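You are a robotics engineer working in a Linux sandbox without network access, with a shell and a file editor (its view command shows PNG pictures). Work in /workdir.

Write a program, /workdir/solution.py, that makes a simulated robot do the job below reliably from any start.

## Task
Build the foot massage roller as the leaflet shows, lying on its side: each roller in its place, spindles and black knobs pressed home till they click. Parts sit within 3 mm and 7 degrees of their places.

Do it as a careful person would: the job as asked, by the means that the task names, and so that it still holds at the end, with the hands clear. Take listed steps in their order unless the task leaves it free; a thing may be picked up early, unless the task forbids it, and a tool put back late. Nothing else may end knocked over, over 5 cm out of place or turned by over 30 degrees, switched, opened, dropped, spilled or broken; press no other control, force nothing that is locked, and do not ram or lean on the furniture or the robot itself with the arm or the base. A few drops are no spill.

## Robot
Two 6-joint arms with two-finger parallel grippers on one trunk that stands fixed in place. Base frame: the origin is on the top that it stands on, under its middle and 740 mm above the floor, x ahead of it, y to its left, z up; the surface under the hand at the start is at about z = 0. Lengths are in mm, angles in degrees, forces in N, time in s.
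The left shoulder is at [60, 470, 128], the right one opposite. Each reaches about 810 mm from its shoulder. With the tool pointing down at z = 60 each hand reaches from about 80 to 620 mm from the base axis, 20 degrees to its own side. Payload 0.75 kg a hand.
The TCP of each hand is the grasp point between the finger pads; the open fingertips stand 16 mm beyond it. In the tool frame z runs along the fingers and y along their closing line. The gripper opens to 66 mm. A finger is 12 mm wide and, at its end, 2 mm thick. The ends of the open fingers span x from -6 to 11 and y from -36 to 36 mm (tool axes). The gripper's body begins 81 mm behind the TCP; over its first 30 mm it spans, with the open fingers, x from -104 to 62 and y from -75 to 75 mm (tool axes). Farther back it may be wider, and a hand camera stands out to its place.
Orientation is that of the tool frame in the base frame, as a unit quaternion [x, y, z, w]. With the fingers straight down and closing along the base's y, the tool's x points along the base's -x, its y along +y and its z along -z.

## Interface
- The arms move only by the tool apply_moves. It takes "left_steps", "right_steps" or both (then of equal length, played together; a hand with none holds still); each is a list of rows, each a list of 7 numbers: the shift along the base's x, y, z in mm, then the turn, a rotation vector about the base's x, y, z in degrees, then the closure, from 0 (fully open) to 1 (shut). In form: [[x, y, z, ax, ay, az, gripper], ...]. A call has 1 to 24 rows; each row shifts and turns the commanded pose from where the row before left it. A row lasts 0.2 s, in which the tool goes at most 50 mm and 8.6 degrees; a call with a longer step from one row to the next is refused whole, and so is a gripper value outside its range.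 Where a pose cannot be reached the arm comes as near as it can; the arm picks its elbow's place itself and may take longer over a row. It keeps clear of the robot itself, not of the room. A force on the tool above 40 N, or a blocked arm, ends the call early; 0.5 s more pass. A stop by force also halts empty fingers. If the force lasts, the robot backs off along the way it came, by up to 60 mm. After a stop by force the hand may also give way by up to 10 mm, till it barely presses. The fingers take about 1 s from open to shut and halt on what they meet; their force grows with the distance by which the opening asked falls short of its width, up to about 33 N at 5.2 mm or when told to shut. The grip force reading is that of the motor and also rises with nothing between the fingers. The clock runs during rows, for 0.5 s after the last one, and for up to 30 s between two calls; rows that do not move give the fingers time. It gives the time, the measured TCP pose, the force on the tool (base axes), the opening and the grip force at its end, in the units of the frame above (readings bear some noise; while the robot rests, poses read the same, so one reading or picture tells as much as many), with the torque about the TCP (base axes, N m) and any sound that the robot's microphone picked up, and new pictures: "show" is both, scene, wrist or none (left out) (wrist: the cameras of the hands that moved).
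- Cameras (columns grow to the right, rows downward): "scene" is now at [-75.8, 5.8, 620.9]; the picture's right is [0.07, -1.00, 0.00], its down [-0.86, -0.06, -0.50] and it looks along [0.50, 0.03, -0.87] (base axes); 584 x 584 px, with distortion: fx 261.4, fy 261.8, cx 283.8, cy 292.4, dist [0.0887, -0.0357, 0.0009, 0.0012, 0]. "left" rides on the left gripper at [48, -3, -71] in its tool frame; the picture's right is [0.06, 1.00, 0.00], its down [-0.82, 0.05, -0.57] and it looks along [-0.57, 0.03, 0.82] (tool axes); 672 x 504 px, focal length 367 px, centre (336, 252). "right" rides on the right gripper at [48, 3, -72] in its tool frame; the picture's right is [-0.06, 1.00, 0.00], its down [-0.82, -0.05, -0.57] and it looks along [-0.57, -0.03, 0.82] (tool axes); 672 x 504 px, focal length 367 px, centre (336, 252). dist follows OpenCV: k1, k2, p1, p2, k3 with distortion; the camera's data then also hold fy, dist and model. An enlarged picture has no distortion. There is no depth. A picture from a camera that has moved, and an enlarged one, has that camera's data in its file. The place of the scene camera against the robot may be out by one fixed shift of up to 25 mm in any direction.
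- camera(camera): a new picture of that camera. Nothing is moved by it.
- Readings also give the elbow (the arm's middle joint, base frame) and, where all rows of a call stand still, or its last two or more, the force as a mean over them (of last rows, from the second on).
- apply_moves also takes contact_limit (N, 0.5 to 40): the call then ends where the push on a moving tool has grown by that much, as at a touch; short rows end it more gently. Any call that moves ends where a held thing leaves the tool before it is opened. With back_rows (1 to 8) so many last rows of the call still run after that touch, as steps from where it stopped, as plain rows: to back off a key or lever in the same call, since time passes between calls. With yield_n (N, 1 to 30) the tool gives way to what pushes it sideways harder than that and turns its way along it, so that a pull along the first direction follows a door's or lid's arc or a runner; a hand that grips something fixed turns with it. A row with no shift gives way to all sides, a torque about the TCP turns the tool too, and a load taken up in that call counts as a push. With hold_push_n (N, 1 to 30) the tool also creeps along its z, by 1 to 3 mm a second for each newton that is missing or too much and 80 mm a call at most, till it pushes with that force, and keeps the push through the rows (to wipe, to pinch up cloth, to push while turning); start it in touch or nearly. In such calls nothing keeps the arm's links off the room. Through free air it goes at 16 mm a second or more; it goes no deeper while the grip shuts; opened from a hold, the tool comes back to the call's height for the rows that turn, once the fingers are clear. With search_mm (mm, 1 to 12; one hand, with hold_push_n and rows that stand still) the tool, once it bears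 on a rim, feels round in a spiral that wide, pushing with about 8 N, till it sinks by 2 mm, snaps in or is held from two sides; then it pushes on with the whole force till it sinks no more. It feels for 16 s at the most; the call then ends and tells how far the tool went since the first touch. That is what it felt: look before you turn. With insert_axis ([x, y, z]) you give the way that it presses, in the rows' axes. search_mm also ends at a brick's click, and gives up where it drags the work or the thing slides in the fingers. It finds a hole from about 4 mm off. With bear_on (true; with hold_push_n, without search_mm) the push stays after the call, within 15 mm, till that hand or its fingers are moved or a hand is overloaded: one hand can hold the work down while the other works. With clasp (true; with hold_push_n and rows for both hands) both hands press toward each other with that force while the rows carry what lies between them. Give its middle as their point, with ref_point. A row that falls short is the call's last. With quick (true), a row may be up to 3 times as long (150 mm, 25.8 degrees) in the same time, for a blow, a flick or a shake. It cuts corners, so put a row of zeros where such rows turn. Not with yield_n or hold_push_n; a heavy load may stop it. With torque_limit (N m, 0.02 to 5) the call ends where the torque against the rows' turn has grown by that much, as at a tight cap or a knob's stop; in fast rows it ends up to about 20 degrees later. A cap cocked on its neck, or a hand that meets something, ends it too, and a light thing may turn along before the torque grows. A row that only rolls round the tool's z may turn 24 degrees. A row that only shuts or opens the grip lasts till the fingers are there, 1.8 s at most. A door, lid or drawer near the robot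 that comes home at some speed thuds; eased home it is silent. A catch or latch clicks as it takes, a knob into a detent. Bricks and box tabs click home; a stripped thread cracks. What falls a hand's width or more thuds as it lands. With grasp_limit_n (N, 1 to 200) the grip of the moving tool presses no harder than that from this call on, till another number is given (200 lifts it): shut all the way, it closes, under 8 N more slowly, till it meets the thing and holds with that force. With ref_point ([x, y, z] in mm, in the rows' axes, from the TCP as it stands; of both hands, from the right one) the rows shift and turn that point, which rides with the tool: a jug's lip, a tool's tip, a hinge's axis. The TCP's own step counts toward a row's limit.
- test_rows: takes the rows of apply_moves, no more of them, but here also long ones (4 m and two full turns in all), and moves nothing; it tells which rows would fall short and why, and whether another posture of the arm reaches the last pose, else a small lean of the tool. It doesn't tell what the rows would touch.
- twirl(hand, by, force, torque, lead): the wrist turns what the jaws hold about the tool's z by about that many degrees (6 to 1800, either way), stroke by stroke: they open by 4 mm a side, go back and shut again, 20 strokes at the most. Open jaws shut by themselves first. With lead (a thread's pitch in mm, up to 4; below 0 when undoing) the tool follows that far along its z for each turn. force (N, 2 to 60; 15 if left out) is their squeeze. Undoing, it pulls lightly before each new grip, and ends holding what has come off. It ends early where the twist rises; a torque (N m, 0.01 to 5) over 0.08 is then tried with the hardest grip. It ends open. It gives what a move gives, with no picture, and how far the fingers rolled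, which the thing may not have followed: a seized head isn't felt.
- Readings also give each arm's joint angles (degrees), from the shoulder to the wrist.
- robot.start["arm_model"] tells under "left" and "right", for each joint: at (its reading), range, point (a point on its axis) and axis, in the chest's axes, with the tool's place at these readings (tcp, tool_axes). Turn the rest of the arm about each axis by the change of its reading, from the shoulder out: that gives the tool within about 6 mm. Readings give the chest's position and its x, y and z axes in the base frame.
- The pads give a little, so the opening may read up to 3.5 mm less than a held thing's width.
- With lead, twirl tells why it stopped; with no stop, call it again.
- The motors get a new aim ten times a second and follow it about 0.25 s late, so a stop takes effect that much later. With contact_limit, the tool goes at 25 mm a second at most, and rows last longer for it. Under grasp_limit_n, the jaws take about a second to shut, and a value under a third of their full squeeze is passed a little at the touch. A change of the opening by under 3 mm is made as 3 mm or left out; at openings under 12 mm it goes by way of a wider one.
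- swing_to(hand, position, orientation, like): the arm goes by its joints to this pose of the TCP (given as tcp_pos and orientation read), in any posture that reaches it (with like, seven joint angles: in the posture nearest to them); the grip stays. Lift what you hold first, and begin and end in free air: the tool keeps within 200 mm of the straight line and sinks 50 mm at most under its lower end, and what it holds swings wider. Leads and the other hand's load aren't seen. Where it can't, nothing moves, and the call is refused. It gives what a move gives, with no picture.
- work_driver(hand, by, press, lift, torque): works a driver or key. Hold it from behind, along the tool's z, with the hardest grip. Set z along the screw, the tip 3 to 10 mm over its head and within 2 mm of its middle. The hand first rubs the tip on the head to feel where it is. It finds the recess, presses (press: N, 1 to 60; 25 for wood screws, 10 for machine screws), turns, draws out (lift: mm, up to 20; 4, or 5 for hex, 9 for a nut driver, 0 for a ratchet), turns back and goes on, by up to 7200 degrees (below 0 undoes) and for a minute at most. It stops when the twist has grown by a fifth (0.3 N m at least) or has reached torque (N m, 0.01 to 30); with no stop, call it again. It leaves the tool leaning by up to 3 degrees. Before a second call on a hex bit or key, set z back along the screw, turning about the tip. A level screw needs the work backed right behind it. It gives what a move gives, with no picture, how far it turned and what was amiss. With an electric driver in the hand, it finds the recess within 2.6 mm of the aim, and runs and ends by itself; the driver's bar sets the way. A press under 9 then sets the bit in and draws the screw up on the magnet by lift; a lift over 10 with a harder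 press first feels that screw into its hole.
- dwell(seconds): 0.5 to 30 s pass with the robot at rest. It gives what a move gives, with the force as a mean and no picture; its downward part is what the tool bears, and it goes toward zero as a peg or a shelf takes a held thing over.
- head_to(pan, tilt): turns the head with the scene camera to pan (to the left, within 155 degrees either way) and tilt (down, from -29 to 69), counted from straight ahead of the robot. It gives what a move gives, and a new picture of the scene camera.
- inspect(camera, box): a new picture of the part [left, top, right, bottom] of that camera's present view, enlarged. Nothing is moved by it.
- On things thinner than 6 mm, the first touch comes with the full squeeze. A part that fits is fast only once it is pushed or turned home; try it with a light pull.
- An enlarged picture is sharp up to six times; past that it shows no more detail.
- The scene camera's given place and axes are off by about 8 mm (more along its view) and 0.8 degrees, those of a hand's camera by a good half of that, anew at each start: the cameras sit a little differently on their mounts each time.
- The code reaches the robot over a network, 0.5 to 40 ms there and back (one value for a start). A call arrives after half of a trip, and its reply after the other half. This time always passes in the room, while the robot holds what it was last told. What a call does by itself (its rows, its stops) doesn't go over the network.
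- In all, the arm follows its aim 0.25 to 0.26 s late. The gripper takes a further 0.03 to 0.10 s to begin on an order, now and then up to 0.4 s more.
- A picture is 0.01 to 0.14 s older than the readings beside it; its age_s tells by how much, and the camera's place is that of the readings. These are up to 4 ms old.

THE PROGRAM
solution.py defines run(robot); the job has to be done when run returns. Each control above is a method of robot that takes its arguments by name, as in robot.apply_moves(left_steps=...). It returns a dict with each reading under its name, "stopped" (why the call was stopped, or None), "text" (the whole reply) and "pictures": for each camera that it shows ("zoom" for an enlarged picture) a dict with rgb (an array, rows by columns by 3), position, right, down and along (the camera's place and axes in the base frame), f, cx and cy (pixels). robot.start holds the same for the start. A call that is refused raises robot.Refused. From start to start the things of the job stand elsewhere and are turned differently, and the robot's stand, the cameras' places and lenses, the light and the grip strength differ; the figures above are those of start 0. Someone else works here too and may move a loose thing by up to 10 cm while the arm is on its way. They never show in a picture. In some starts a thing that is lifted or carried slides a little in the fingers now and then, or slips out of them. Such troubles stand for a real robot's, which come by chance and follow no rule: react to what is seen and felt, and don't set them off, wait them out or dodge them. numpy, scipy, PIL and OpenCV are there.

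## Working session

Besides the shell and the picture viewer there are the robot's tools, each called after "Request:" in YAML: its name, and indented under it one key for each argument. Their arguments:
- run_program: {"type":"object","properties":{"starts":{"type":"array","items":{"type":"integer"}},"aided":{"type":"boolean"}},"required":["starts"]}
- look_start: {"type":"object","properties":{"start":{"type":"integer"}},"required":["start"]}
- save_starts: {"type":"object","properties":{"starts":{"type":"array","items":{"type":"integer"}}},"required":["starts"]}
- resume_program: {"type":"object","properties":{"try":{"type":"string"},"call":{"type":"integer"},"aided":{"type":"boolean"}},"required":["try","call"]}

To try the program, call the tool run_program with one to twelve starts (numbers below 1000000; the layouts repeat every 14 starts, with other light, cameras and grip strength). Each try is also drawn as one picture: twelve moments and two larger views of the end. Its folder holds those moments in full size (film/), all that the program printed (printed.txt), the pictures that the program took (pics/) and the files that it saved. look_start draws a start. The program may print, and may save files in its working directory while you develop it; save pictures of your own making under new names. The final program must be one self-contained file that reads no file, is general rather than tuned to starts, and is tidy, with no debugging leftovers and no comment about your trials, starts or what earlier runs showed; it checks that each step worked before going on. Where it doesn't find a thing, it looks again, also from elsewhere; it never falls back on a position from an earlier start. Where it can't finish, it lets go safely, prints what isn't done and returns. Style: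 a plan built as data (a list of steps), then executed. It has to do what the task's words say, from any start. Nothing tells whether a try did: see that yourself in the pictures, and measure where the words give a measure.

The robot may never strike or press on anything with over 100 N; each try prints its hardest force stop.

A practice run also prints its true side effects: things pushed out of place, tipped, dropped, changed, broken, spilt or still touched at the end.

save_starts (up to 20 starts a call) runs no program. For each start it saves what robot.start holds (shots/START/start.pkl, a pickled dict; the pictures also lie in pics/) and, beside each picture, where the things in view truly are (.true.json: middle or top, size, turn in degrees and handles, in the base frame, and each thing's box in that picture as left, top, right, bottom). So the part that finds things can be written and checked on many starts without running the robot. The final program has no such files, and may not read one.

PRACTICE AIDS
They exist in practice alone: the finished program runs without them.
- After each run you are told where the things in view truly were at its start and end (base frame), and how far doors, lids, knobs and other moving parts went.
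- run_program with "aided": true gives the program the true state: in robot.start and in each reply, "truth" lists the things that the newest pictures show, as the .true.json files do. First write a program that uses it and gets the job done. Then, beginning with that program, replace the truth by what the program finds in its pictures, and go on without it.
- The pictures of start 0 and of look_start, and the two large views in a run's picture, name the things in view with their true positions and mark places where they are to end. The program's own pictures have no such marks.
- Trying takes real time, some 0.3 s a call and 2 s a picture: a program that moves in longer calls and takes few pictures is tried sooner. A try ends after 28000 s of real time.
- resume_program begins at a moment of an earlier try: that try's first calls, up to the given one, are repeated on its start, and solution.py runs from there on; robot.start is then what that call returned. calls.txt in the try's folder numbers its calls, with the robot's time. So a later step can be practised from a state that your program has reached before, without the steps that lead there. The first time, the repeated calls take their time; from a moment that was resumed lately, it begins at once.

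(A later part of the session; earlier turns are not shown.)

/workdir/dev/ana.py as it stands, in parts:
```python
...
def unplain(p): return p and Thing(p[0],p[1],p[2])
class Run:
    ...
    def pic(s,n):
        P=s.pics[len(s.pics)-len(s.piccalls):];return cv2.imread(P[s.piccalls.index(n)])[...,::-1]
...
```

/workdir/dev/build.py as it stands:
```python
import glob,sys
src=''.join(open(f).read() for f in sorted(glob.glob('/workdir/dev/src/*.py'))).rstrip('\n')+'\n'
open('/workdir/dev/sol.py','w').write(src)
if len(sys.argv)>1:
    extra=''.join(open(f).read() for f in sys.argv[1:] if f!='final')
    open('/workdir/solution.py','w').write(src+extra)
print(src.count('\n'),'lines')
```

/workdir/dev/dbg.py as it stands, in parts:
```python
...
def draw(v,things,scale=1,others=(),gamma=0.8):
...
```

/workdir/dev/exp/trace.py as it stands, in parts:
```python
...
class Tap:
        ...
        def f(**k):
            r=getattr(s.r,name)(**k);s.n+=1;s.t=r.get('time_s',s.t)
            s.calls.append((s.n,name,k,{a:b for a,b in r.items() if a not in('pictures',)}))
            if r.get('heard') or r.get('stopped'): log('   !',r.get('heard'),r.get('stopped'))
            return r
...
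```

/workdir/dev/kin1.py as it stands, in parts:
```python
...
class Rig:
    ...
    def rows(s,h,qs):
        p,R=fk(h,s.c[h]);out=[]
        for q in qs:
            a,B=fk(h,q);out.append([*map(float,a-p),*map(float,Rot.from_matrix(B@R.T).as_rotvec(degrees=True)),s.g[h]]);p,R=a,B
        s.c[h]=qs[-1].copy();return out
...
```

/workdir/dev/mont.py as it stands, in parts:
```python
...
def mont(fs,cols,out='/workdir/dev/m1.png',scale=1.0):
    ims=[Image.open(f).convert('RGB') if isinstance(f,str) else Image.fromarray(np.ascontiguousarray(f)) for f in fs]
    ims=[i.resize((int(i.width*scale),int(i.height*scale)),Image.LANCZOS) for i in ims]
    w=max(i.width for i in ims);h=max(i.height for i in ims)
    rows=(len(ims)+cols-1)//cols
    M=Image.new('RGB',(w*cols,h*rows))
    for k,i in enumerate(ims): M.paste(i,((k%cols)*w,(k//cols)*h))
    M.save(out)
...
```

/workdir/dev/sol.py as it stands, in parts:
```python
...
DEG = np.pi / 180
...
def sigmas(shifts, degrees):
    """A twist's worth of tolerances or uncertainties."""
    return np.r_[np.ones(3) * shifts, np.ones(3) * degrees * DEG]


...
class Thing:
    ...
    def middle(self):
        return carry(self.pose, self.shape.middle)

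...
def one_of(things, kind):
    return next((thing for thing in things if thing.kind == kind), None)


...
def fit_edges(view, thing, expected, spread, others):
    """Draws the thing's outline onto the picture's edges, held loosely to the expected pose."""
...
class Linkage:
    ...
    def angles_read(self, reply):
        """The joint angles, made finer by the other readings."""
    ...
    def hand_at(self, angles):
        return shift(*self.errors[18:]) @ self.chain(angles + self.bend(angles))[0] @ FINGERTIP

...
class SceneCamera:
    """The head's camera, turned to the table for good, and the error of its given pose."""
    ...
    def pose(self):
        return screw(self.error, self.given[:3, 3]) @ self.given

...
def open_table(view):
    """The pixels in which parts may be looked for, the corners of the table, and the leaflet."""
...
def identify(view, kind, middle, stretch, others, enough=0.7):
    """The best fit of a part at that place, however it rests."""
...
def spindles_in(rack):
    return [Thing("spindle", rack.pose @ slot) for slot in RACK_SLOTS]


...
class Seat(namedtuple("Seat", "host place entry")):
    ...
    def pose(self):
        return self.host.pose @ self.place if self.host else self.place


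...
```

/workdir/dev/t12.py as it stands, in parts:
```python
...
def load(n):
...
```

View /workdir/dev/m1.png

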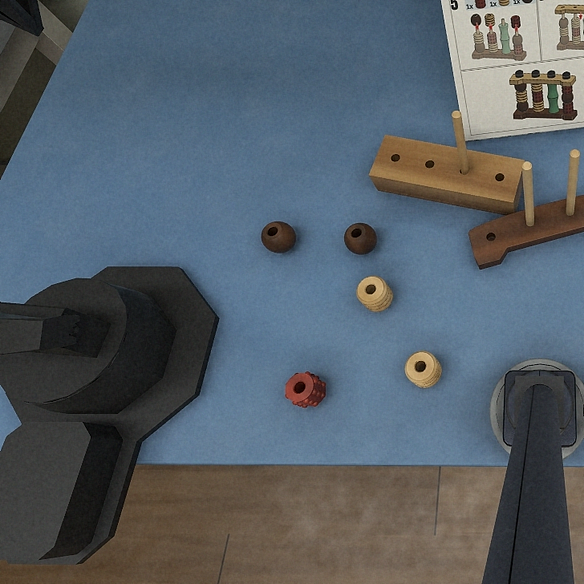

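```bash
cd /workdir/dev; python3 build.py >/dev/null; cat > ov.py <<'EOF'
from ana import *
import json
def overview(R,n):
    """the overview whose second half was taken at call n"""
    S=[x for x in R.states if x['n']>=n][0];sc=SceneCamera.__new__(SceneCamera);sc.error=S['scene']['error'];sc.given=S['scene']['given']
    P=R.pics[len(R.pics)-len(R.piccalls):];it=iter((n-1,n))
    def zoom(p,h):
        k=next(it);f=P[R.piccalls.index(k)];j=json.load(open(f[:-4]+'.json'));return {**j,'rgb':R.pic(k)}
    sc.zoom=zoom;return sc.overview()
def surveys(R):
    c=[k for k,v in R.calls.items() if v[1]=='inspect' and v[2]['box'][2]-v[2]['box'][0]==304]
    return [b for a,b in zip(c,c[1:]) if b==a+1 and R.calls[a][2]['box'][0]<R.calls[b][2]['box'][0]]
EOF
cat > t42.py <<'EOF'
from ov import *
import sol
R=Run('043_start75');N=surveys(R);print(N);ims=[]
for n in (N[3],N[4],N[-1]):
    v=overview(R,n);table,corners,leaf=open_table(v);S=[x for x in R.states if x['n']>=n][0];T=[unplain(t) for t in S['things']]
    rack=one_of(T,'rack');print(n,rack.pose[:3,3],[round(fit_edges(v,t,t,np.diag(sigmas(2,.7)),[rack]).edges,2) for t in spindles_in(rack)])
    for t in T:
        if t.kind=='spindle' and not t.upright: f=identify(v,'spindle',t.middle,np.arctan2(t.pose[1,2],t.pose[0,2])/DEG,[],.55);print(f[1:],f.thing.middle)
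    im=draw(v,[t for t in T if t.kind in('spindle','rack')],2);c=cv2.findContours(cv2.resize(table,None,fx=2,fy=2),cv2.RETR_LIST,2)[0];cv2.drawContours(im,c,-1,(255,0,0));ims.append(im[:560,760:1280])
mont(ims,3,'m1.png')
EOF
python3 t42.py
```

```text
[6, 8, 86, 110, 112, 149, 170, 215, 234, 253, 278, 298, 300, 302, 304, 306, 308]
110 [313.88 242.17  -0.07] [np.float64(0.79), np.float64(0.76), np.float64(0.77), np.float64(0.81)]
(np.float64(0.6518798643332232), np.float64(0.6513798411299543), np.float64(1.0), np.float64(0.2781861206732832)) [381.01 307.42   5.  ]
112 [313.89 242.14  -0.07] [np.float64(0.8), np.float64(0.77), np.float64(0.76), np.float64(0.81)]
(np.float64(0.5732696918467816), np.float64(0.6310992643057581), np.float64(1.0), np.float64(0.17702835659115815)) [380.98 307.32   5.  ]
308 [280.73 113.15  -0.04] [np.float64(0.12), np.float64(0.21), np.float64(0.1), np.float64(0.16)]
(np.float64(0.4996477060001465), np.float64(0.6093305609692102), np.float64(1.0), np.float64(0.9252645164441835)) [320.49 100.46   5.  ]
```

View /workdir/dev/m1.png

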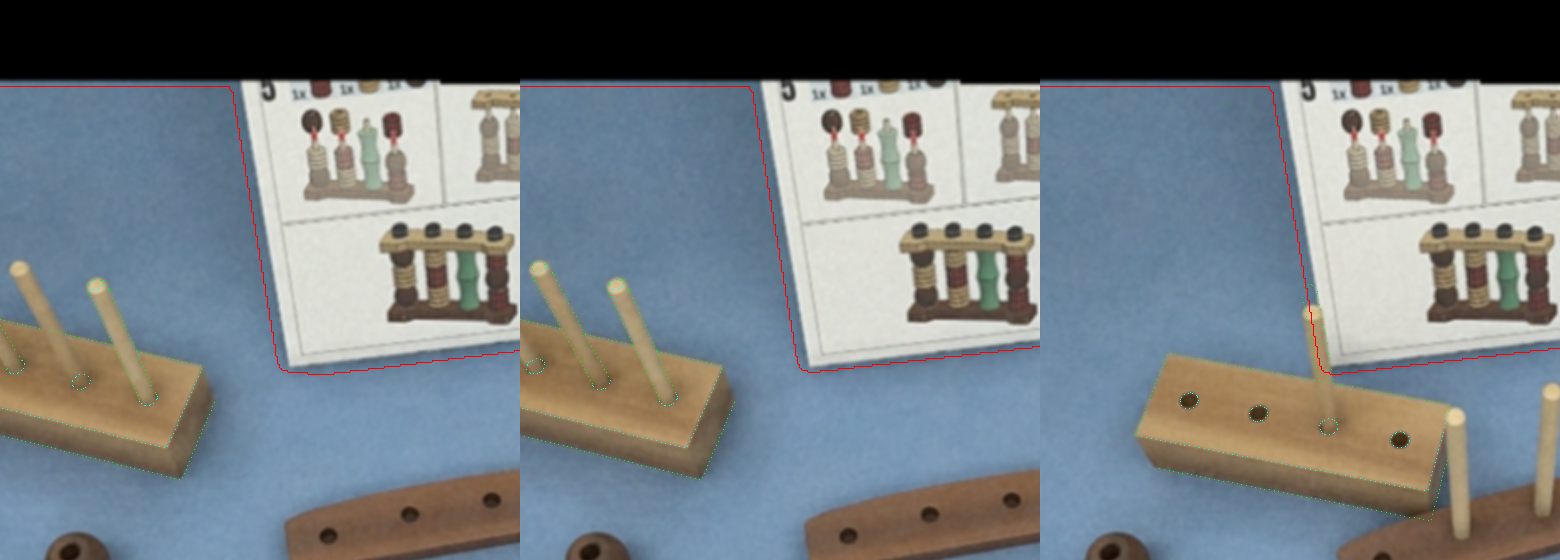

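```bash
cd /workdir/dev; cat > t43.py <<'EOF'
from ov import *
R=Run('043_start75')
for S in R.states[:14]:
    T=[unplain(t) for t in S['things']];print(S['n'],one_of(T,'rack').pose[:2,3].round(),[(*t.middle.round()[:2].astype(int).tolist(),'U' if t.upright else 'L') for t in T if t.kind=='spindle'])
A=R.arm('left',243)
for n in range(243,249):
    r=R.rd(n);H=A.hand_at(A.angles_read(r));rows=np.array(R.calls[n][2].get('left_steps',[[0]*7]));print(n,H[:3,3].round(),r['left_ft_force'],r.get('heard'),np.cumsum(rows[:,:3],0).round().astype(int).tolist())
EOF
python3 t43.py; ls ../runs/043_start75/film | head -20
```

```text
6 [296. 239.] [(314, 303, 'U'), (279, 175, 'U'), (302, 260, 'U'), (291, 218, 'U')]
86 [314. 242.] [(331, 306, 'U'), (296, 179, 'U'), (320, 263, 'U'), (401, 362, 'L')]
110 [314. 242.] [(382, 306, 'L'), (331, 306, 'U'), (296, 179, 'U'), (320, 264, 'U')]
112 [314. 242.] [(383, 306, 'L'), (331, 306, 'U'), (296, 179, 'U'), (308, 221, 'U')]
150 [314. 242.] [(384, 308, 'L'), (308, 221, 'U'), (296, 178, 'U')]
170 [314. 242.] [(319, 263, 'U'), (384, 307, 'L'), (296, 178, 'U')]
216 [314. 242.] [(383, 306, 'L'), (320, 263, 'U')]
234 [314. 242.] [(320, 263, 'U'), (383, 306, 'L')]
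279 [281. 113.] [(360, 107, 'L')]
298 [281. 113.] [(360, 107, 'L')]
300 [281. 113.] [(336, 103, 'L')]
302 [281. 113.] [(336, 103, 'L')]
304 [281. 113.] [(336, 103, 'L')]
306 [281. 113.] [(336, 103, 'L')]
243 [320. 263. 102.] [-2.0, 0.4, 2.4] None [[0, 0, 0], [0, 0, 0]]
244 [320. 263. 154.] [-0.5, -1.4, -6.4] None [[2, -2, 20], [2, -2, 31], [2, -2, 41], [2, -2, 52], [2, -1, 62], [2, -1, 62]]
245 [230.   7. 143.] [-1.9, 6.2, -1.9] None [[-8, -22, -7], [-16, -41, -7], [-23, -61, -7], [-30, -81, -8], [-37, -100, -8], [-45, -120, -8], [-51, -141, -13], [-59, -160, -13], [-66, -179, -14], [-74, -199, -14], [-81, -219, -14], [-88, -238, -14], [-95, -258, -14], [-95, -258, -14]]
246 [231.   5. 148.] [5.2, -12.2, 0.7] None [[-1, 1, 15], [-1, 1, 15]]
247 [229.   9. 126.] [7.0, -15.9, 2.8] None [[-1, 2, -14], [-2, 2, -24], [-2, 2, -24]]
248 [229.   9. 126.] [7.0, -15.9, 2.8] None [[0, 0, 0]]
00_0s.png
01_21s.png
02_44s.png
03_70s.png
04_98s.png
05_130s.png
06_159s.png
07_207s.png
08_258s.png
09_325s.png
10_409s.png
11_502s.png
```

```bash
cd /workdir/dev; wc -l src/*.py; cat src/40_survey.py
```

```text
   102 src/00_head.py
   202 src/10_shapes.py
   272 src/20_views.py
   262 src/30_arm.py
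   204 src/40_survey.py
   136 src/50_routes.py
   112 src/60_calibration.py
   205 src/70_planning.py
   257 src/80_handling.py
   341 src/90_job.py
  2093 total

# ---------------------------------------------------------------- finding the things on the table

LARGE_THINGS = ["dark cheek", "pale cheek", "rack"]
SMALL_PARTS = ["ball roller", "ribbed roller", "studded roller", "spool roller", "knob", "spindle"]


class SceneCamera:
    """The head's camera, turned to the table for good, and the error of its given pose."""

    def __init__(self, robot):
        self.robot, self.error = robot, np.zeros(6)
        self.whole = robot.head_to(pan=0, tilt=64)["pictures"]["scene"]
        self.given = given_pose(self.whole)

    @property
    def pose(self):
        return screw(self.error, self.given[:3, 3]) @ self.given

    def zoom(self, point, half):
        """An enlarged picture round the point, that many pixels to each side."""
        whole = self.whole
        matrix = np.array([[whole["f"], 0, whole["cx"]], [0, whole["fy"], whole["cy"]], [0, 0, 1]])
        local = carry(inverse(self.pose), [point])
        middle = cv2.projectPoints(local, np.zeros(3), np.zeros(3), matrix, np.array(whole["dist"]))[0].ravel()
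        middle = np.clip(middle, half, np.array(whole["rgb"].shape[1::-1]) - half).astype(int)
        box = [int(v) for v in np.r_[middle - half, middle + half]]
        return self.robot.inspect(camera="scene", box=box)["pictures"]["zoom"]

    def close_up(self, thing):
        reach = np.linalg.norm(thing.skin - thing.middle, axis=1).max() + 20
        half = int(max(50, reach * Lens(self.whole, self.pose).pixels_per_mm(thing.middle)))
        return View(self.zoom(thing.middle, half), self.pose)

    def overview(self):
        """Both halves of the table, joined into one picture."""
        joined = {"f": 560, "cx": 600, "cy": 260, "rgb": np.zeros((620, 1200, 3), np.float32)}
        for y, columns in ((330, slice(0, 600)), (-330, slice(600, 1200))):
            half = self.zoom((130, y, 0), 152)
            scale = joined["f"] / half["f"]
            offset = [joined[key] - 0.5 - scale * (half[key] - 0.5) for key in ("cx", "cy")]
            warped = cv2.warpAffine(balanced(half["rgb"]), np.c_[np.eye(2) * scale, offset], (1200, 620))
            joined["rgb"][:, columns] = warped[:, columns]
        return View(joined, self.pose)


def large_blobs(mask, least):
    """The blobs of a mask that have at least that many pixels."""
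    solid = cv2.morphologyEx(np.uint8(mask > 0.5), cv2.MORPH_OPEN, np.ones((3, 3)))
    _, labels, stats, _ = cv2.connectedComponentsWithStats(solid)
    return np.uint8(np.r_[False, stats[1:, cv2.CC_STAT_AREA] >= least][labels])


def hull_of(mask):
    return cv2.approxPolyDP(cv2.convexHull(cv2.findNonZero(mask)), 3, True)[:, 0]


def inset(corners, point):
    """How far within the outline of the table a point lies."""
    return cv2.pointPolygonTest(np.float32(corners[:, :2]), point[:2], True)


def leaflet_skin(corners):
    """Points all over the leaflet's stand, which leans back from the side of its outline that is nearest."""
    a, b = min(zip(corners, np.roll(corners, 1, 0)),
               key=lambda side: np.linalg.norm(sum(side)) - 4 * min(np.linalg.norm(side[0] - side[1]), 250))
    back = unit(np.cross([0, 0, 1], b - a))
    back *= np.sign(back @ a)
    along, depth = grid(span(-10, np.linalg.norm(b - a) + 10, 1.3), span(-2, 200, 1.3)).T[..., None]
    return a + along * unit(b - a) + depth * back + np.minimum(depth * 1.8 + 5, 330) * [0, 0, 1]


def open_table(view):
    """The pixels in which parts may be looked for, the corners of the table, and the leaflet."""
    mat = large_blobs(view.masks["mat"], 15000)
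    if not mat.any():
        raise Setback("the table is not in sight")
    table, leaflet = np.zeros_like(mat), np.zeros((0, 3))
    paint_hull(table, hull_of(mat), 1)
    table = cv2.erode(table, np.ones((5, 5)))
    paper = large_blobs(view.masks["white"] * (1 - view.masks["pale"]) * table, 600)
    if paper.any():
        paint_hull(table, hull_of(paper), 0, 4)
        leaflet = leaflet_skin(view.at_height(hull_of(paper), 0))
    scale = view.pixels_per_mm(view.at_height(view.centre[None], 0)[0])
    table[cv2.dilate(large_blobs(view.masks["black"], (48 * scale) ** 2), np.ones((9, 9))) > 0] = 0
    paint_hull(table, view.project(np.vstack([ring(58, z, 10)[0] for z in (0, 55)])), 0)
    return table, view.at_height(hull_of(mat), 0), leaflet


def blobs_like(view, table, shape):
    """Where blobs of the shape's colour lie, the thickest first, and which way each stretches."""
    mask = cv2.morphologyEx(np.uint8(view.masks[shape.colour] * table > 0.4), cv2.MORPH_CLOSE, np.ones((3, 3)))
    cv2.drawContours(mask, cv2.findContours(mask, cv2.RETR_EXTERNAL, cv2.CHAIN_APPROX_SIMPLE)[0], -1, 1, -1)
    size = np.sort(shape.high - shape.low)
    pixels = np.argwhere(mask)[:, ::-1]
    points = view.at_height(pixels, size[0] / 2)
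    thickness = cv2.distanceTransform(mask, cv2.DIST_L2, 3)[mask > 0] * ((points - view.eye) @ view.pose[:3, 2]) / view.focal
    left = thickness > 0.24 * size[1]
    while left.any():
        middle = deepest = points[np.argmax(thickness * left)]
        for _ in range(1 if size[2] < 100 else 4):
            near = np.linalg.norm(points - middle, axis=1) < 0.6 * size[2]
            middle = points[near].mean(0)
        stretch = np.linalg.eigh(np.cov(points[near, :2].T))[1][:, 1]
        yield middle, np.arctan2(stretch[1], stretch[0]) / DEG
        left &= ~near & (np.linalg.norm(points - deepest, axis=1) > 0.3 * size[2])


def ways_to_rest(kind, middle, stretch):
    """The poses in which a part may rest there, the usual one first."""
    shape = SHAPES[kind]
    place = shift(*middle[:2]) @ turn("z", stretch)
    if isinstance(shape, Board):
        return [place, place @ turn("z", 180)]
    lying = shift(z=shape.high[0]) @ turn("y", 90) @ shift(z=-shape.height / 2)
    if kind == "spindle":
        return [place @ lying]
    poses = [place] + [place @ turn("z", angle) @ lying for angle in range(0, 180 if shape.bore else 360, 30)]
    return poses if shape.bore else poses + [place @ shift(z=shape.height) @ turn("y", 180)]


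def grounded(view, fit, resting):
    """The fit, moved along the line of sight till it is as high and as level as the resting thing."""
    point = [0, 0, resting.shape.height] if resting.upright else resting.shape.middle
    levelled = turn("z", twist_between(resting.pose, fit.thing.pose)[5] / DEG) @ resting.pose
    target = view.at_height(view.project(carry(fit.thing.pose, [point])), carry(levelled, point)[2])[0]
    return fit._replace(thing=resting.at(shift(*(target - carry(levelled, point))) @ levelled))


def identify(view, kind, middle, stretch, others, enough=0.7):
    """The best fit of a part at that place, however it rests."""
    fits, long = [], np.ptp(SHAPES[kind].skin) > 100
    for pose in ways_to_rest(kind, middle, stretch):
        thing = Thing(kind, pose)
        spread = np.diag(sigmas(15, [0.5, 0.5, 8]) if long else sigmas(4, [0.5, 0.5, 12]))
        fits.append(grounded(view, track(view, thing, spread, others), thing))
        if not long and fits[0].edges > enough:
            break
    return max(fits, key=lambda fit: fit.merit + 0.04 * fit.thing.upright)


def cross_off(view, table, thing):
    for shape, pose in thing.solids:
        paint_hull(table, view.project(carry(pose, shape.skin[::3])), 0, 3)


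def find_large(view, table, kind, known, others):
    """Finds a cheek or the rack: where it was, or else anywhere."""
    fits = [track(view, known, on_table(3, 1), others)] if known else []
    if not fits or fits[0].merit < 0.6:
        if known:
            guesses = [search(view, known, on_table(45, 20), others, 3000, seed) for seed in range(3)]
            fits += [track(view, guess, on_table(3, 1), others) for guess in guesses]
        if not known or len(known.pieces) == 1:
            blobs = itertools.islice(blobs_like(view, table, SHAPES[kind]), 4)
            fits += [identify(view, kind, middle, stretch, others) for middle, stretch in blobs]
    best = max(fits, key=lambda fit: fit.merit, default=None)
    return best.thing if best and best.merit > 0.45 else None


def spindles_in(rack):
    return [Thing("spindle", rack.pose @ slot) for slot in RACK_SLOTS]


def recalled(view, known, rack):
    """The known things, but for those whose place the picture shows bare. A rack is full at first."""
    before = one_of(known, "rack")
    if rack and not before:
        known = known + spindles_in(rack)
    elif rack:
        moved = rack.pose @ inverse(before.pose)
        known = [thing.at(moved @ thing.pose) if thing.kind == "spindle" and thing.upright else thing for thing in known]
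    return [thing for thing in known if sample(view.masks["mat"], view.project(thing.skin[::9])).mean() < 0.6]


def find_things(view, table, known, wanted):
    """Everything on the table. wanted tells how many loose things of each kind there have to be."""
    found = []
    for kind in LARGE_THINGS:
        thing = find_large(view, table, kind, one_of(known, kind), found) if wanted[kind] else None
        if thing:
            cross_off(view, table, thing)
            found.append(thing)
    rack = one_of(found, "rack")
    known = recalled(view, known, rack)
    for thing in known:
        if thing.kind == "spindle" and thing.upright:
            cross_off(view, table, thing)
    for kind in LARGE_THINGS + SMALL_PARTS:
        missing = wanted[kind] - sum(thing.kind == kind for thing in found)
        if not missing:
            continue
        blobs = itertools.islice(blobs_like(view, table, SHAPES[kind]), missing + 3 if kind in SMALL_PARTS else 0)
        fits = [identify(view, kind, middle, stretch, found, 0.55) for middle, stretch in blobs]
        rated = [(fit.merit, fit.thing) for fit in fits] + [(0.58, thing) for thing in known if thing.kind == kind]
        if kind == "spindle" and rack:
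            rated += [(fit_edges(view, thing, thing, np.diag(sigmas(2, 0.7)), [rack]).edges, thing) for thing in spindles_in(rack)]
        for merit, thing in sorted(rated, key=lambda rating: -rating[0]):
            if missing and merit > 0.48 and not any(thing.clashes_with(other) for other in found):
                cross_off(view, table, thing)
                found.append(thing)
                missing -= 1
    return found
```

```bash
cd /workdir/dev; cat src/00_head.py src/10_shapes.py; cat ov.py t42.py t43.py
```

```text
"""Builds the foot massage roller on its dark cheek, in the order of the leaflet.

Lengths are in mm. Poses are 4 x 4 matrices in the base frame. A twist is a shift
(mm) followed by a rotation vector (rad).
"""
import contextlib
import functools
import itertools
from collections import Counter, namedtuple

import cv2
import numpy as np
from scipy.spatial.transform import Rotation

DEG = np.pi / 180


class Setback(Exception):
    """An attempt at a step went wrong; the step may be tried again."""


class Gone(Setback):
    """A part is not where it was seen."""

    def __init__(self, thing):
        super().__init__(f"the {thing.kind} is no longer where it was")


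# ---------------------------------------------------------------- geometry

def shift(x=0.0, y=0.0, z=0.0):
    pose = np.eye(4)
    pose[:3, 3] = x, y, z
    return pose


def turn(axis, degrees):
    i, j = {"x": (1, 2), "y": (2, 0), "z": (0, 1)}[axis]
    pose = np.eye(4)
    pose[i, i] = pose[j, j] = np.cos(degrees * DEG)
    pose[j, i] = np.sin(degrees * DEG)
    pose[i, j] = -pose[j, i]
    return pose


def frame(rotation, position):
    pose = shift(*position)
    pose[:3, :3] = rotation
    return pose


def inverse(pose):
    return frame(pose[:3, :3].T, -pose[:3, 3] @ pose[:3, :3])


def carry(pose, points):
    return np.asarray(points, float) @ pose[:3, :3].T + pose[:3, 3]


def screw(twist, pivot=np.zeros(3)):
    """The motion that turns about the pivot and shifts it."""
    rotation = Rotation.from_rotvec(twist[3:]).as_matrix()
    return frame(rotation, pivot + twist[:3] - rotation @ pivot)


def twist_between(start, goal):
    rotation = Rotation.from_matrix(goal[:3, :3] @ start[:3, :3].T)
    return np.r_[goal[:3, 3] - start[:3, 3], rotation.as_rotvec()]


def about(twists, old, new):
    """Twists (columns) about one pivot, told about another."""
    return np.vstack([twists[:3] + np.cross(twists[3:].T, new - old).T, twists[3:]])


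def sigmas(shifts, degrees):
    """A twist's worth of tolerances or uncertainties."""
    return np.r_[np.ones(3) * shifts, np.ones(3) * degrees * DEG]


def unit(vectors):
    return vectors / np.maximum(np.linalg.norm(vectors, axis=-1, keepdims=True), 1e-9)


def span(low, high, step):
    return np.linspace(low, high, max(2, int(np.ceil(abs(high - low) / step)) + 1))


def grid(*axes):
    return np.stack(np.meshgrid(*axes, indexing="ij"), -1).reshape(-1, len(axes))


def ring(radius, z, step):
    """Points round a level circle, and their outward directions; a bore has a radius below zero."""
    angles = span(0, 2 * np.pi, step / max(abs(radius), step))[:-1]
    outward = np.c_[np.cos(angles), np.sin(angles), 0 * angles]
    return outward * radius + [0, 0, z], outward


def ramp(value, low, high):
    return np.clip((value - low) / (high - low), 0, 1)


# ---------------------------------------------------------------- shapes of the parts

class Shape:
    """A solid of one colour, standing on z = 0.

    skin holds points all over it, marks the middles of its bores, and creases the
    points, outward directions and upward senses of its sharp level edges.
    """

    def __init__(self, colour, skin, creases, marks):
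        self.colour, self.skin, self.marks = colour, skin, np.array(marks, float).reshape(-1, 3)
        self.low, self.high = skin.min(0), skin.max(0)
        self.height = self.high[2]
        self.middle = np.array([0, 0, self.height / 2])
        self.crease_points, self.crease_outward = map(np.vstack, zip(*creases))

    def edges(self, eye):
        """Points on the edges that an eye may see, with their normals across the view."""
        along = np.cross([0, 0, 1], self.crease_outward)
        normals = unit(np.cross(along, self.crease_points - eye))
        upper = np.where(self.crease_points[:, 2:] > self.height / 2, 1, -1)
        away = self.crease_outward + upper * [0, 0, 1]
        return self.crease_points, normals * np.sign((normals * away).sum(1, keepdims=True))


class Turned(Shape):
    """A solid of revolution: profile lists (z, radius), rims its sharp edges; bumps may stand out from it."""

    def __init__(self, colour, profile, rims, bore=0.0, bumps=0.0):
        profile = np.array(profile, float)
        self.z, self.radius = profile.T
        self.bore, self.bumps, height = bore, bumps, self.z[-1]
        creases = [ring(radius, z, 0.7) for z, radius in rims]
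        circles = [(self.radius_at(z) + bumps, z) for z in span(0, height, 1.5)]
        circles += [(r, height) for r in span(0, self.radius[-1], 1.5)]
        circles += [(r, 0) for r in span(0, self.radius[0], 1.5)]
        skin = np.vstack([ring(r, z, 1.5)[0] for r, z in circles])
        super().__init__(colour, skin, creases, [0, 0, height])
        lengths = np.r_[0, np.cumsum(np.linalg.norm(np.diff(profile, axis=0), axis=1))]
        steps = span(0, lengths[-1], lengths[-1] / 500)
        wall = np.c_[np.interp(steps, lengths, self.z), np.interp(steps, lengths, self.radius)]
        slopes = cv2.GaussianBlur(np.gradient(wall, axis=0), (1, 0), 0, sigmaY=7, borderType=cv2.BORDER_REPLICATE)
        normals = unit(slopes[:, ::-1] * [-1, 1])
        telling = (abs(np.gradient(normals[:, 0])) > 1e-4) | (np.arange(len(wall)) % 14 == 0)  # few where it is straight
        self.wall, self.wall_normals = wall[telling], normals[telling]

    def radius_at(self, z):
        return np.interp(z, self.z, self.radius, left=-1, right=-1)

    def contains(self, points):
        radius = np.hypot(points[..., 0], points[..., 1])
        return (radius >= self.bore) & (radius < self.radius_at(points[..., 2]))

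    def edges(self, eye):
        """The sharp edges, and the lines along which the view grazes the wall."""
        (z, radius), (up, out) = self.wall.T, self.wall_normals.T
        cosine = (radius * out + (z - eye[2]) * up) / (np.hypot(*eye[:2]) * out + 1e-9)
        grazed = np.flatnonzero((abs(cosine) < 1) & (self.bumps == 0))
        angles = np.arctan2(eye[1], eye[0]) + np.outer([1, -1], np.arccos(cosine[grazed])).ravel()
        outward, both = np.c_[np.cos(angles), np.sin(angles)], np.tile(grazed, 2)
        points, normals = super().edges(eye)
        return (np.vstack([points, np.c_[outward * radius[both, None], z[both]]]),
                np.vstack([normals, np.c_[outward * out[both, None], up[both]]]))


class Roller(Turned):
    def __init__(self, colour, height, radius, bumps=0.0):
        rims = [(0, radius(0)), (height, radius(height)), (1, -5.6), (height - 1, -5.6)]
        super().__init__(colour, [(z, radius(z)) for z in span(0, height, 0.5)], rims, 5.6, bumps)


class Board(Shape):
    """A flat board with an anticlockwise outline and round holes."""

    def __init__(self, colour, outline, height, holes=(), mouth=0.0):
        outline = np.array(outline, float)
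        self.corner = outline.min(0) - 1
        self.plan = np.zeros(((outline.max(0) - self.corner) * 4 + 5).astype(int)[::-1], np.uint8)
        cv2.fillPoly(self.plan, [np.round((outline - self.corner) * 4).astype(np.int32)], 1)
        creases, sides = [], []
        for a, b in zip(outline, np.roll(outline, -1, 0)):
            line = a + (b - a) * span(0, 1, 1.5 / np.linalg.norm(b - a))[:-1, None]
            outward = np.tile(unit(np.array([b[1] - a[1], a[0] - b[0], 0])), (len(line), 1))
            sides += [np.c_[line, np.full(len(line), z)] for z in span(0, height, 3)]
            creases += [(np.c_[line, np.full(len(line), z)][1::2], outward[1::2]) for z in (0, height)]
        for x, y in holes:
            points, outward = ring(-mouth, height, 0.7)
            creases.append((points + [x, y, 0], outward))
        self.height = height
        faces = grid(*(span(low, high, 1.5) for low, high in zip(outline.min(0), outline.max(0))), [0, height])
        skin = np.vstack(sides + [faces[self.contains(faces)]])
        super().__init__(colour, skin, creases, [(x, y, height) for x, y in holes])

    def contains(self, points):
        cells = np.round((points[..., :2] - self.corner) * 4).astype(int)
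        cells = np.clip(cells, 0, np.array(self.plan.shape[::-1]) - 1)
        return (self.plan[cells[..., 1], cells[..., 0]] > 0) & (points[..., 2] >= 0) & (points[..., 2] <= self.height)


HOLES = [(-75, 0), (-25, 5), (25, 5), (75, 0)]
CHEEK = [(-100, -19), (-98, -31), (-72, -31), (-60, -19), (60, -19), (72, -31), (98, -31), (100, -19)]
CHEEK += [(100 * np.cos(a), 14 + 10 * np.sin(a)) for a in span(0, np.pi, 0.2)]
RACK_HOLES = [(-66, 0), (-22, 0), (22, 0), (66, 0)]
RACK_SLOTS = [shift(x, y, 6) for x, y in RACK_HOLES]
SHAPES = {
    "dark cheek": Board("dark", CHEEK, 16, HOLES, 5.4),
    "pale cheek": Board("pale", CHEEK, 14, HOLES, 5.7),
    "rack": Board("brown", [(-90, -30), (90, -30), (90, 30), (-90, 30)], 40, RACK_HOLES, 5.5),
    "spindle": Turned("pale", [(0, 3.5), (1.5, 5), (142.5, 5), (144, 3.5)], [(0, 3.5), (1.5, 5), (144, 3.5)]),
    "ball roller": Roller("dark", 36, lambda z: np.sqrt(18.4 ** 2 - 0.672 * (z - 18) ** 2)),
    "ribbed roller": Roller("pale", 36, lambda z: 14.3 + 2.7 * abs(np.sin(np.pi * z / 18))),
    "studded roller": Roller("red", 36, lambda z: 14.2, bumps=2.8),
    "spool roller": Roller("green", 54, lambda z: 13 + 4 * (z / 27 - 1) ** 2),
    "knob": Turned("black", [(0, 12)] + [(10 + 9 * np.sin(a) ** 0.9, 12 * np.cos(a) ** 0.9) for a in span(0, 1.5, 0.1)],
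                   [(0, 12), (0, -5.5), (10, 12)]),
}


class Thing:
    """A part somewhere in the room; pieces lists the kinds and places of all that is joined in it."""

    def __init__(self, kind, pose, pieces=None):
        self.kind, self.pose, self.shape = kind, pose, SHAPES[kind]
        self.pieces = pieces or [(kind, np.eye(4))]

    def at(self, pose):
        return Thing(self.kind, pose, self.pieces)

    def with_pieces(self, pieces):
        return Thing(self.kind, self.pose, self.pieces[:1] + pieces)

    @property
    def middle(self):
        return carry(self.pose, self.shape.middle)

    @property
    def upright(self):
        return self.pose[2, 2] > 0.9

    @property
    def solids(self):
        return [(SHAPES[kind], self.pose @ place) for kind, place in self.pieces]

    @property
    def skin(self):
        return np.vstack([carry(pose, shape.skin) for shape, pose in self.solids])

    def clashes_with(self, other):
        core = carry(self.pose, self.shape.skin[::9] * 0.8 + self.shape.middle * 0.2)
        return any(shape.contains(carry(inverse(pose), core)).mean() > 0.3 for shape, pose in other.solids)


def one_of(things, kind):
    return next((thing for thing in things if thing.kind == kind), None)


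def rays_blocked(eye, points, solids, beyond=-1.0):
    """Which rays from the eye meet one of the solids before they are that far past their point."""
    blocked = np.zeros(len(points), bool)
    for shape, pose in solids:
        origin = carry(inverse(pose), eye)
        rays = carry(inverse(pose), points) - origin
        length = np.linalg.norm(rays, axis=1)
        rays = rays / length[:, None] + 1e-9
        a, b = (shape.low - origin) / rays, (shape.high - origin) / rays
        enter = np.maximum(np.minimum(a, b).max(1), 0)
        leave = np.minimum(np.maximum(a, b).min(1), length + beyond)
        near = np.flatnonzero((enter < leave) & ~blocked)
        steps = np.linspace(enter[near], leave[near], 26)[1:-1]
        blocked[near] = shape.contains(origin + rays[near] * steps[..., None]).any(0)
    return blocked


# ---------------------------------------------------------------- shape of the hand
# The hand's frame has the tool's axes and lies between the very ends of the fingers.

FINGERTIP = shift(3.2, 0, 16)
FINGER_SECTIONS = np.array([  # z, x from, x to, y from, y to (y counted from the pad)
    [-88, -24, 17, 6.5, 27], [-66, -32, 25, 6, 27], [-46, -24, 15, 4, 24],
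    [-16, -11.7, 8.3, 1.4, 9], [0, -5.3, 5.3, 0, 2]])
HAND_BLOCKS = [  # rail, its top plate, camera, second camera mount, motor, wrist
    ((-25, 18), (-77, 77), (-117, -89)), ((-41, 28), (-52, 52), (-125, -114)),
    ((18, 58), (-13, 13), (-118, -89)), ((-122, -40), (-25, 25), (-154, -110)),
    ((-45, 25), (-25, 25), (-160, -116)), ((-38, 32), (-35, 35), (-245, -160))]


def finger_section(z, gap):
    x0, x1, y0, y1 = (np.interp(z, FINGER_SECTIONS[:, 0], FINGER_SECTIONS[:, i]) for i in range(1, 5))
    return (x0, x1), (y0 + gap / 2, y1 + gap / 2), (z, z)


def block_skin(block, step):
    points = grid(*(span(low, high, step) for low, high in block))
    return np.unique(points[np.isclose(points[:, :, None], np.array(block)).any((1, 2))], axis=0)


@functools.lru_cache(64)
def hand_skin(gap):
    finger = np.vstack([block_skin(finger_section(z, gap), 7) for z in span(-88, 0, 6)])
    return np.vstack([finger, finger * [1, -1, 1]] + [block_skin(block, 9) for block in HAND_BLOCKS])

from ana import *
import json
def overview(R,n):
    """the overview whose second half was taken at call n"""
    S=[x for x in R.states if x['n']>=n][0];sc=SceneCamera.__new__(SceneCamera);sc.error=S['scene']['error'];sc.given=S['scene']['given']
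    P=R.pics[len(R.pics)-len(R.piccalls):];it=iter((n-1,n))
    def zoom(p,h):
        k=next(it);f=P[R.piccalls.index(k)];j=json.load(open(f[:-4]+'.json'));return {**j,'rgb':R.pic(k)}
    sc.zoom=zoom;return sc.overview()
def surveys(R):
    c=[k for k,v in R.calls.items() if v[1]=='inspect' and v[2]['box'][2]-v[2]['box'][0]==304]
    return [b for a,b in zip(c,c[1:]) if b==a+1 and R.calls[a][2]['box'][0]<R.calls[b][2]['box'][0]]
from ov import *
import sol
R=Run('043_start75');N=surveys(R);print(N);ims=[]
for n in (N[3],N[4],N[-1]):
    v=overview(R,n);table,corners,leaf=open_table(v);S=[x for x in R.states if x['n']>=n][0];T=[unplain(t) for t in S['things']]
    rack=one_of(T,'rack');print(n,rack.pose[:3,3],[round(fit_edges(v,t,t,np.diag(sigmas(2,.7)),[rack]).edges,2) for t in spindles_in(rack)])
    for t in T:
        if t.kind=='spindle' and not t.upright: f=identify(v,'spindle',t.middle,np.arctan2(t.pose[1,2],t.pose[0,2])/DEG,[],.55);print(f[1:],f.thing.middle)
    im=draw(v,[t for t in T if t.kind in('spindle','rack')],2);c=cv2.findContours(cv2.resize(table,None,fx=2,fy=2),cv2.RETR_LIST,2)[0];cv2.drawContours(im,c,-1,(255,0,0));ims.append(im[:560,760:1280])
mont(ims,3,'m1.png')
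from ov import *
R=Run('043_start75')
for S in R.states[:14]:
    T=[unplain(t) for t in S['things']];print(S['n'],one_of(T,'rack').pose[:2,3].round(),[(*t.middle.round()[:2].astype(int).tolist(),'U' if t.upright else 'L') for t in T if t.kind=='spindle'])
A=R.arm('left',243)
for n in range(243,249):
    r=R.rd(n);H=A.hand_at(A.angles_read(r));rows=np.array(R.calls[n][2].get('left_steps',[[0]*7]));print(n,H[:3,3].round(),r['left_ft_force'],r.get('heard'),np.cumsum(rows[:,:3],0).round().astype(int).tolist())
```

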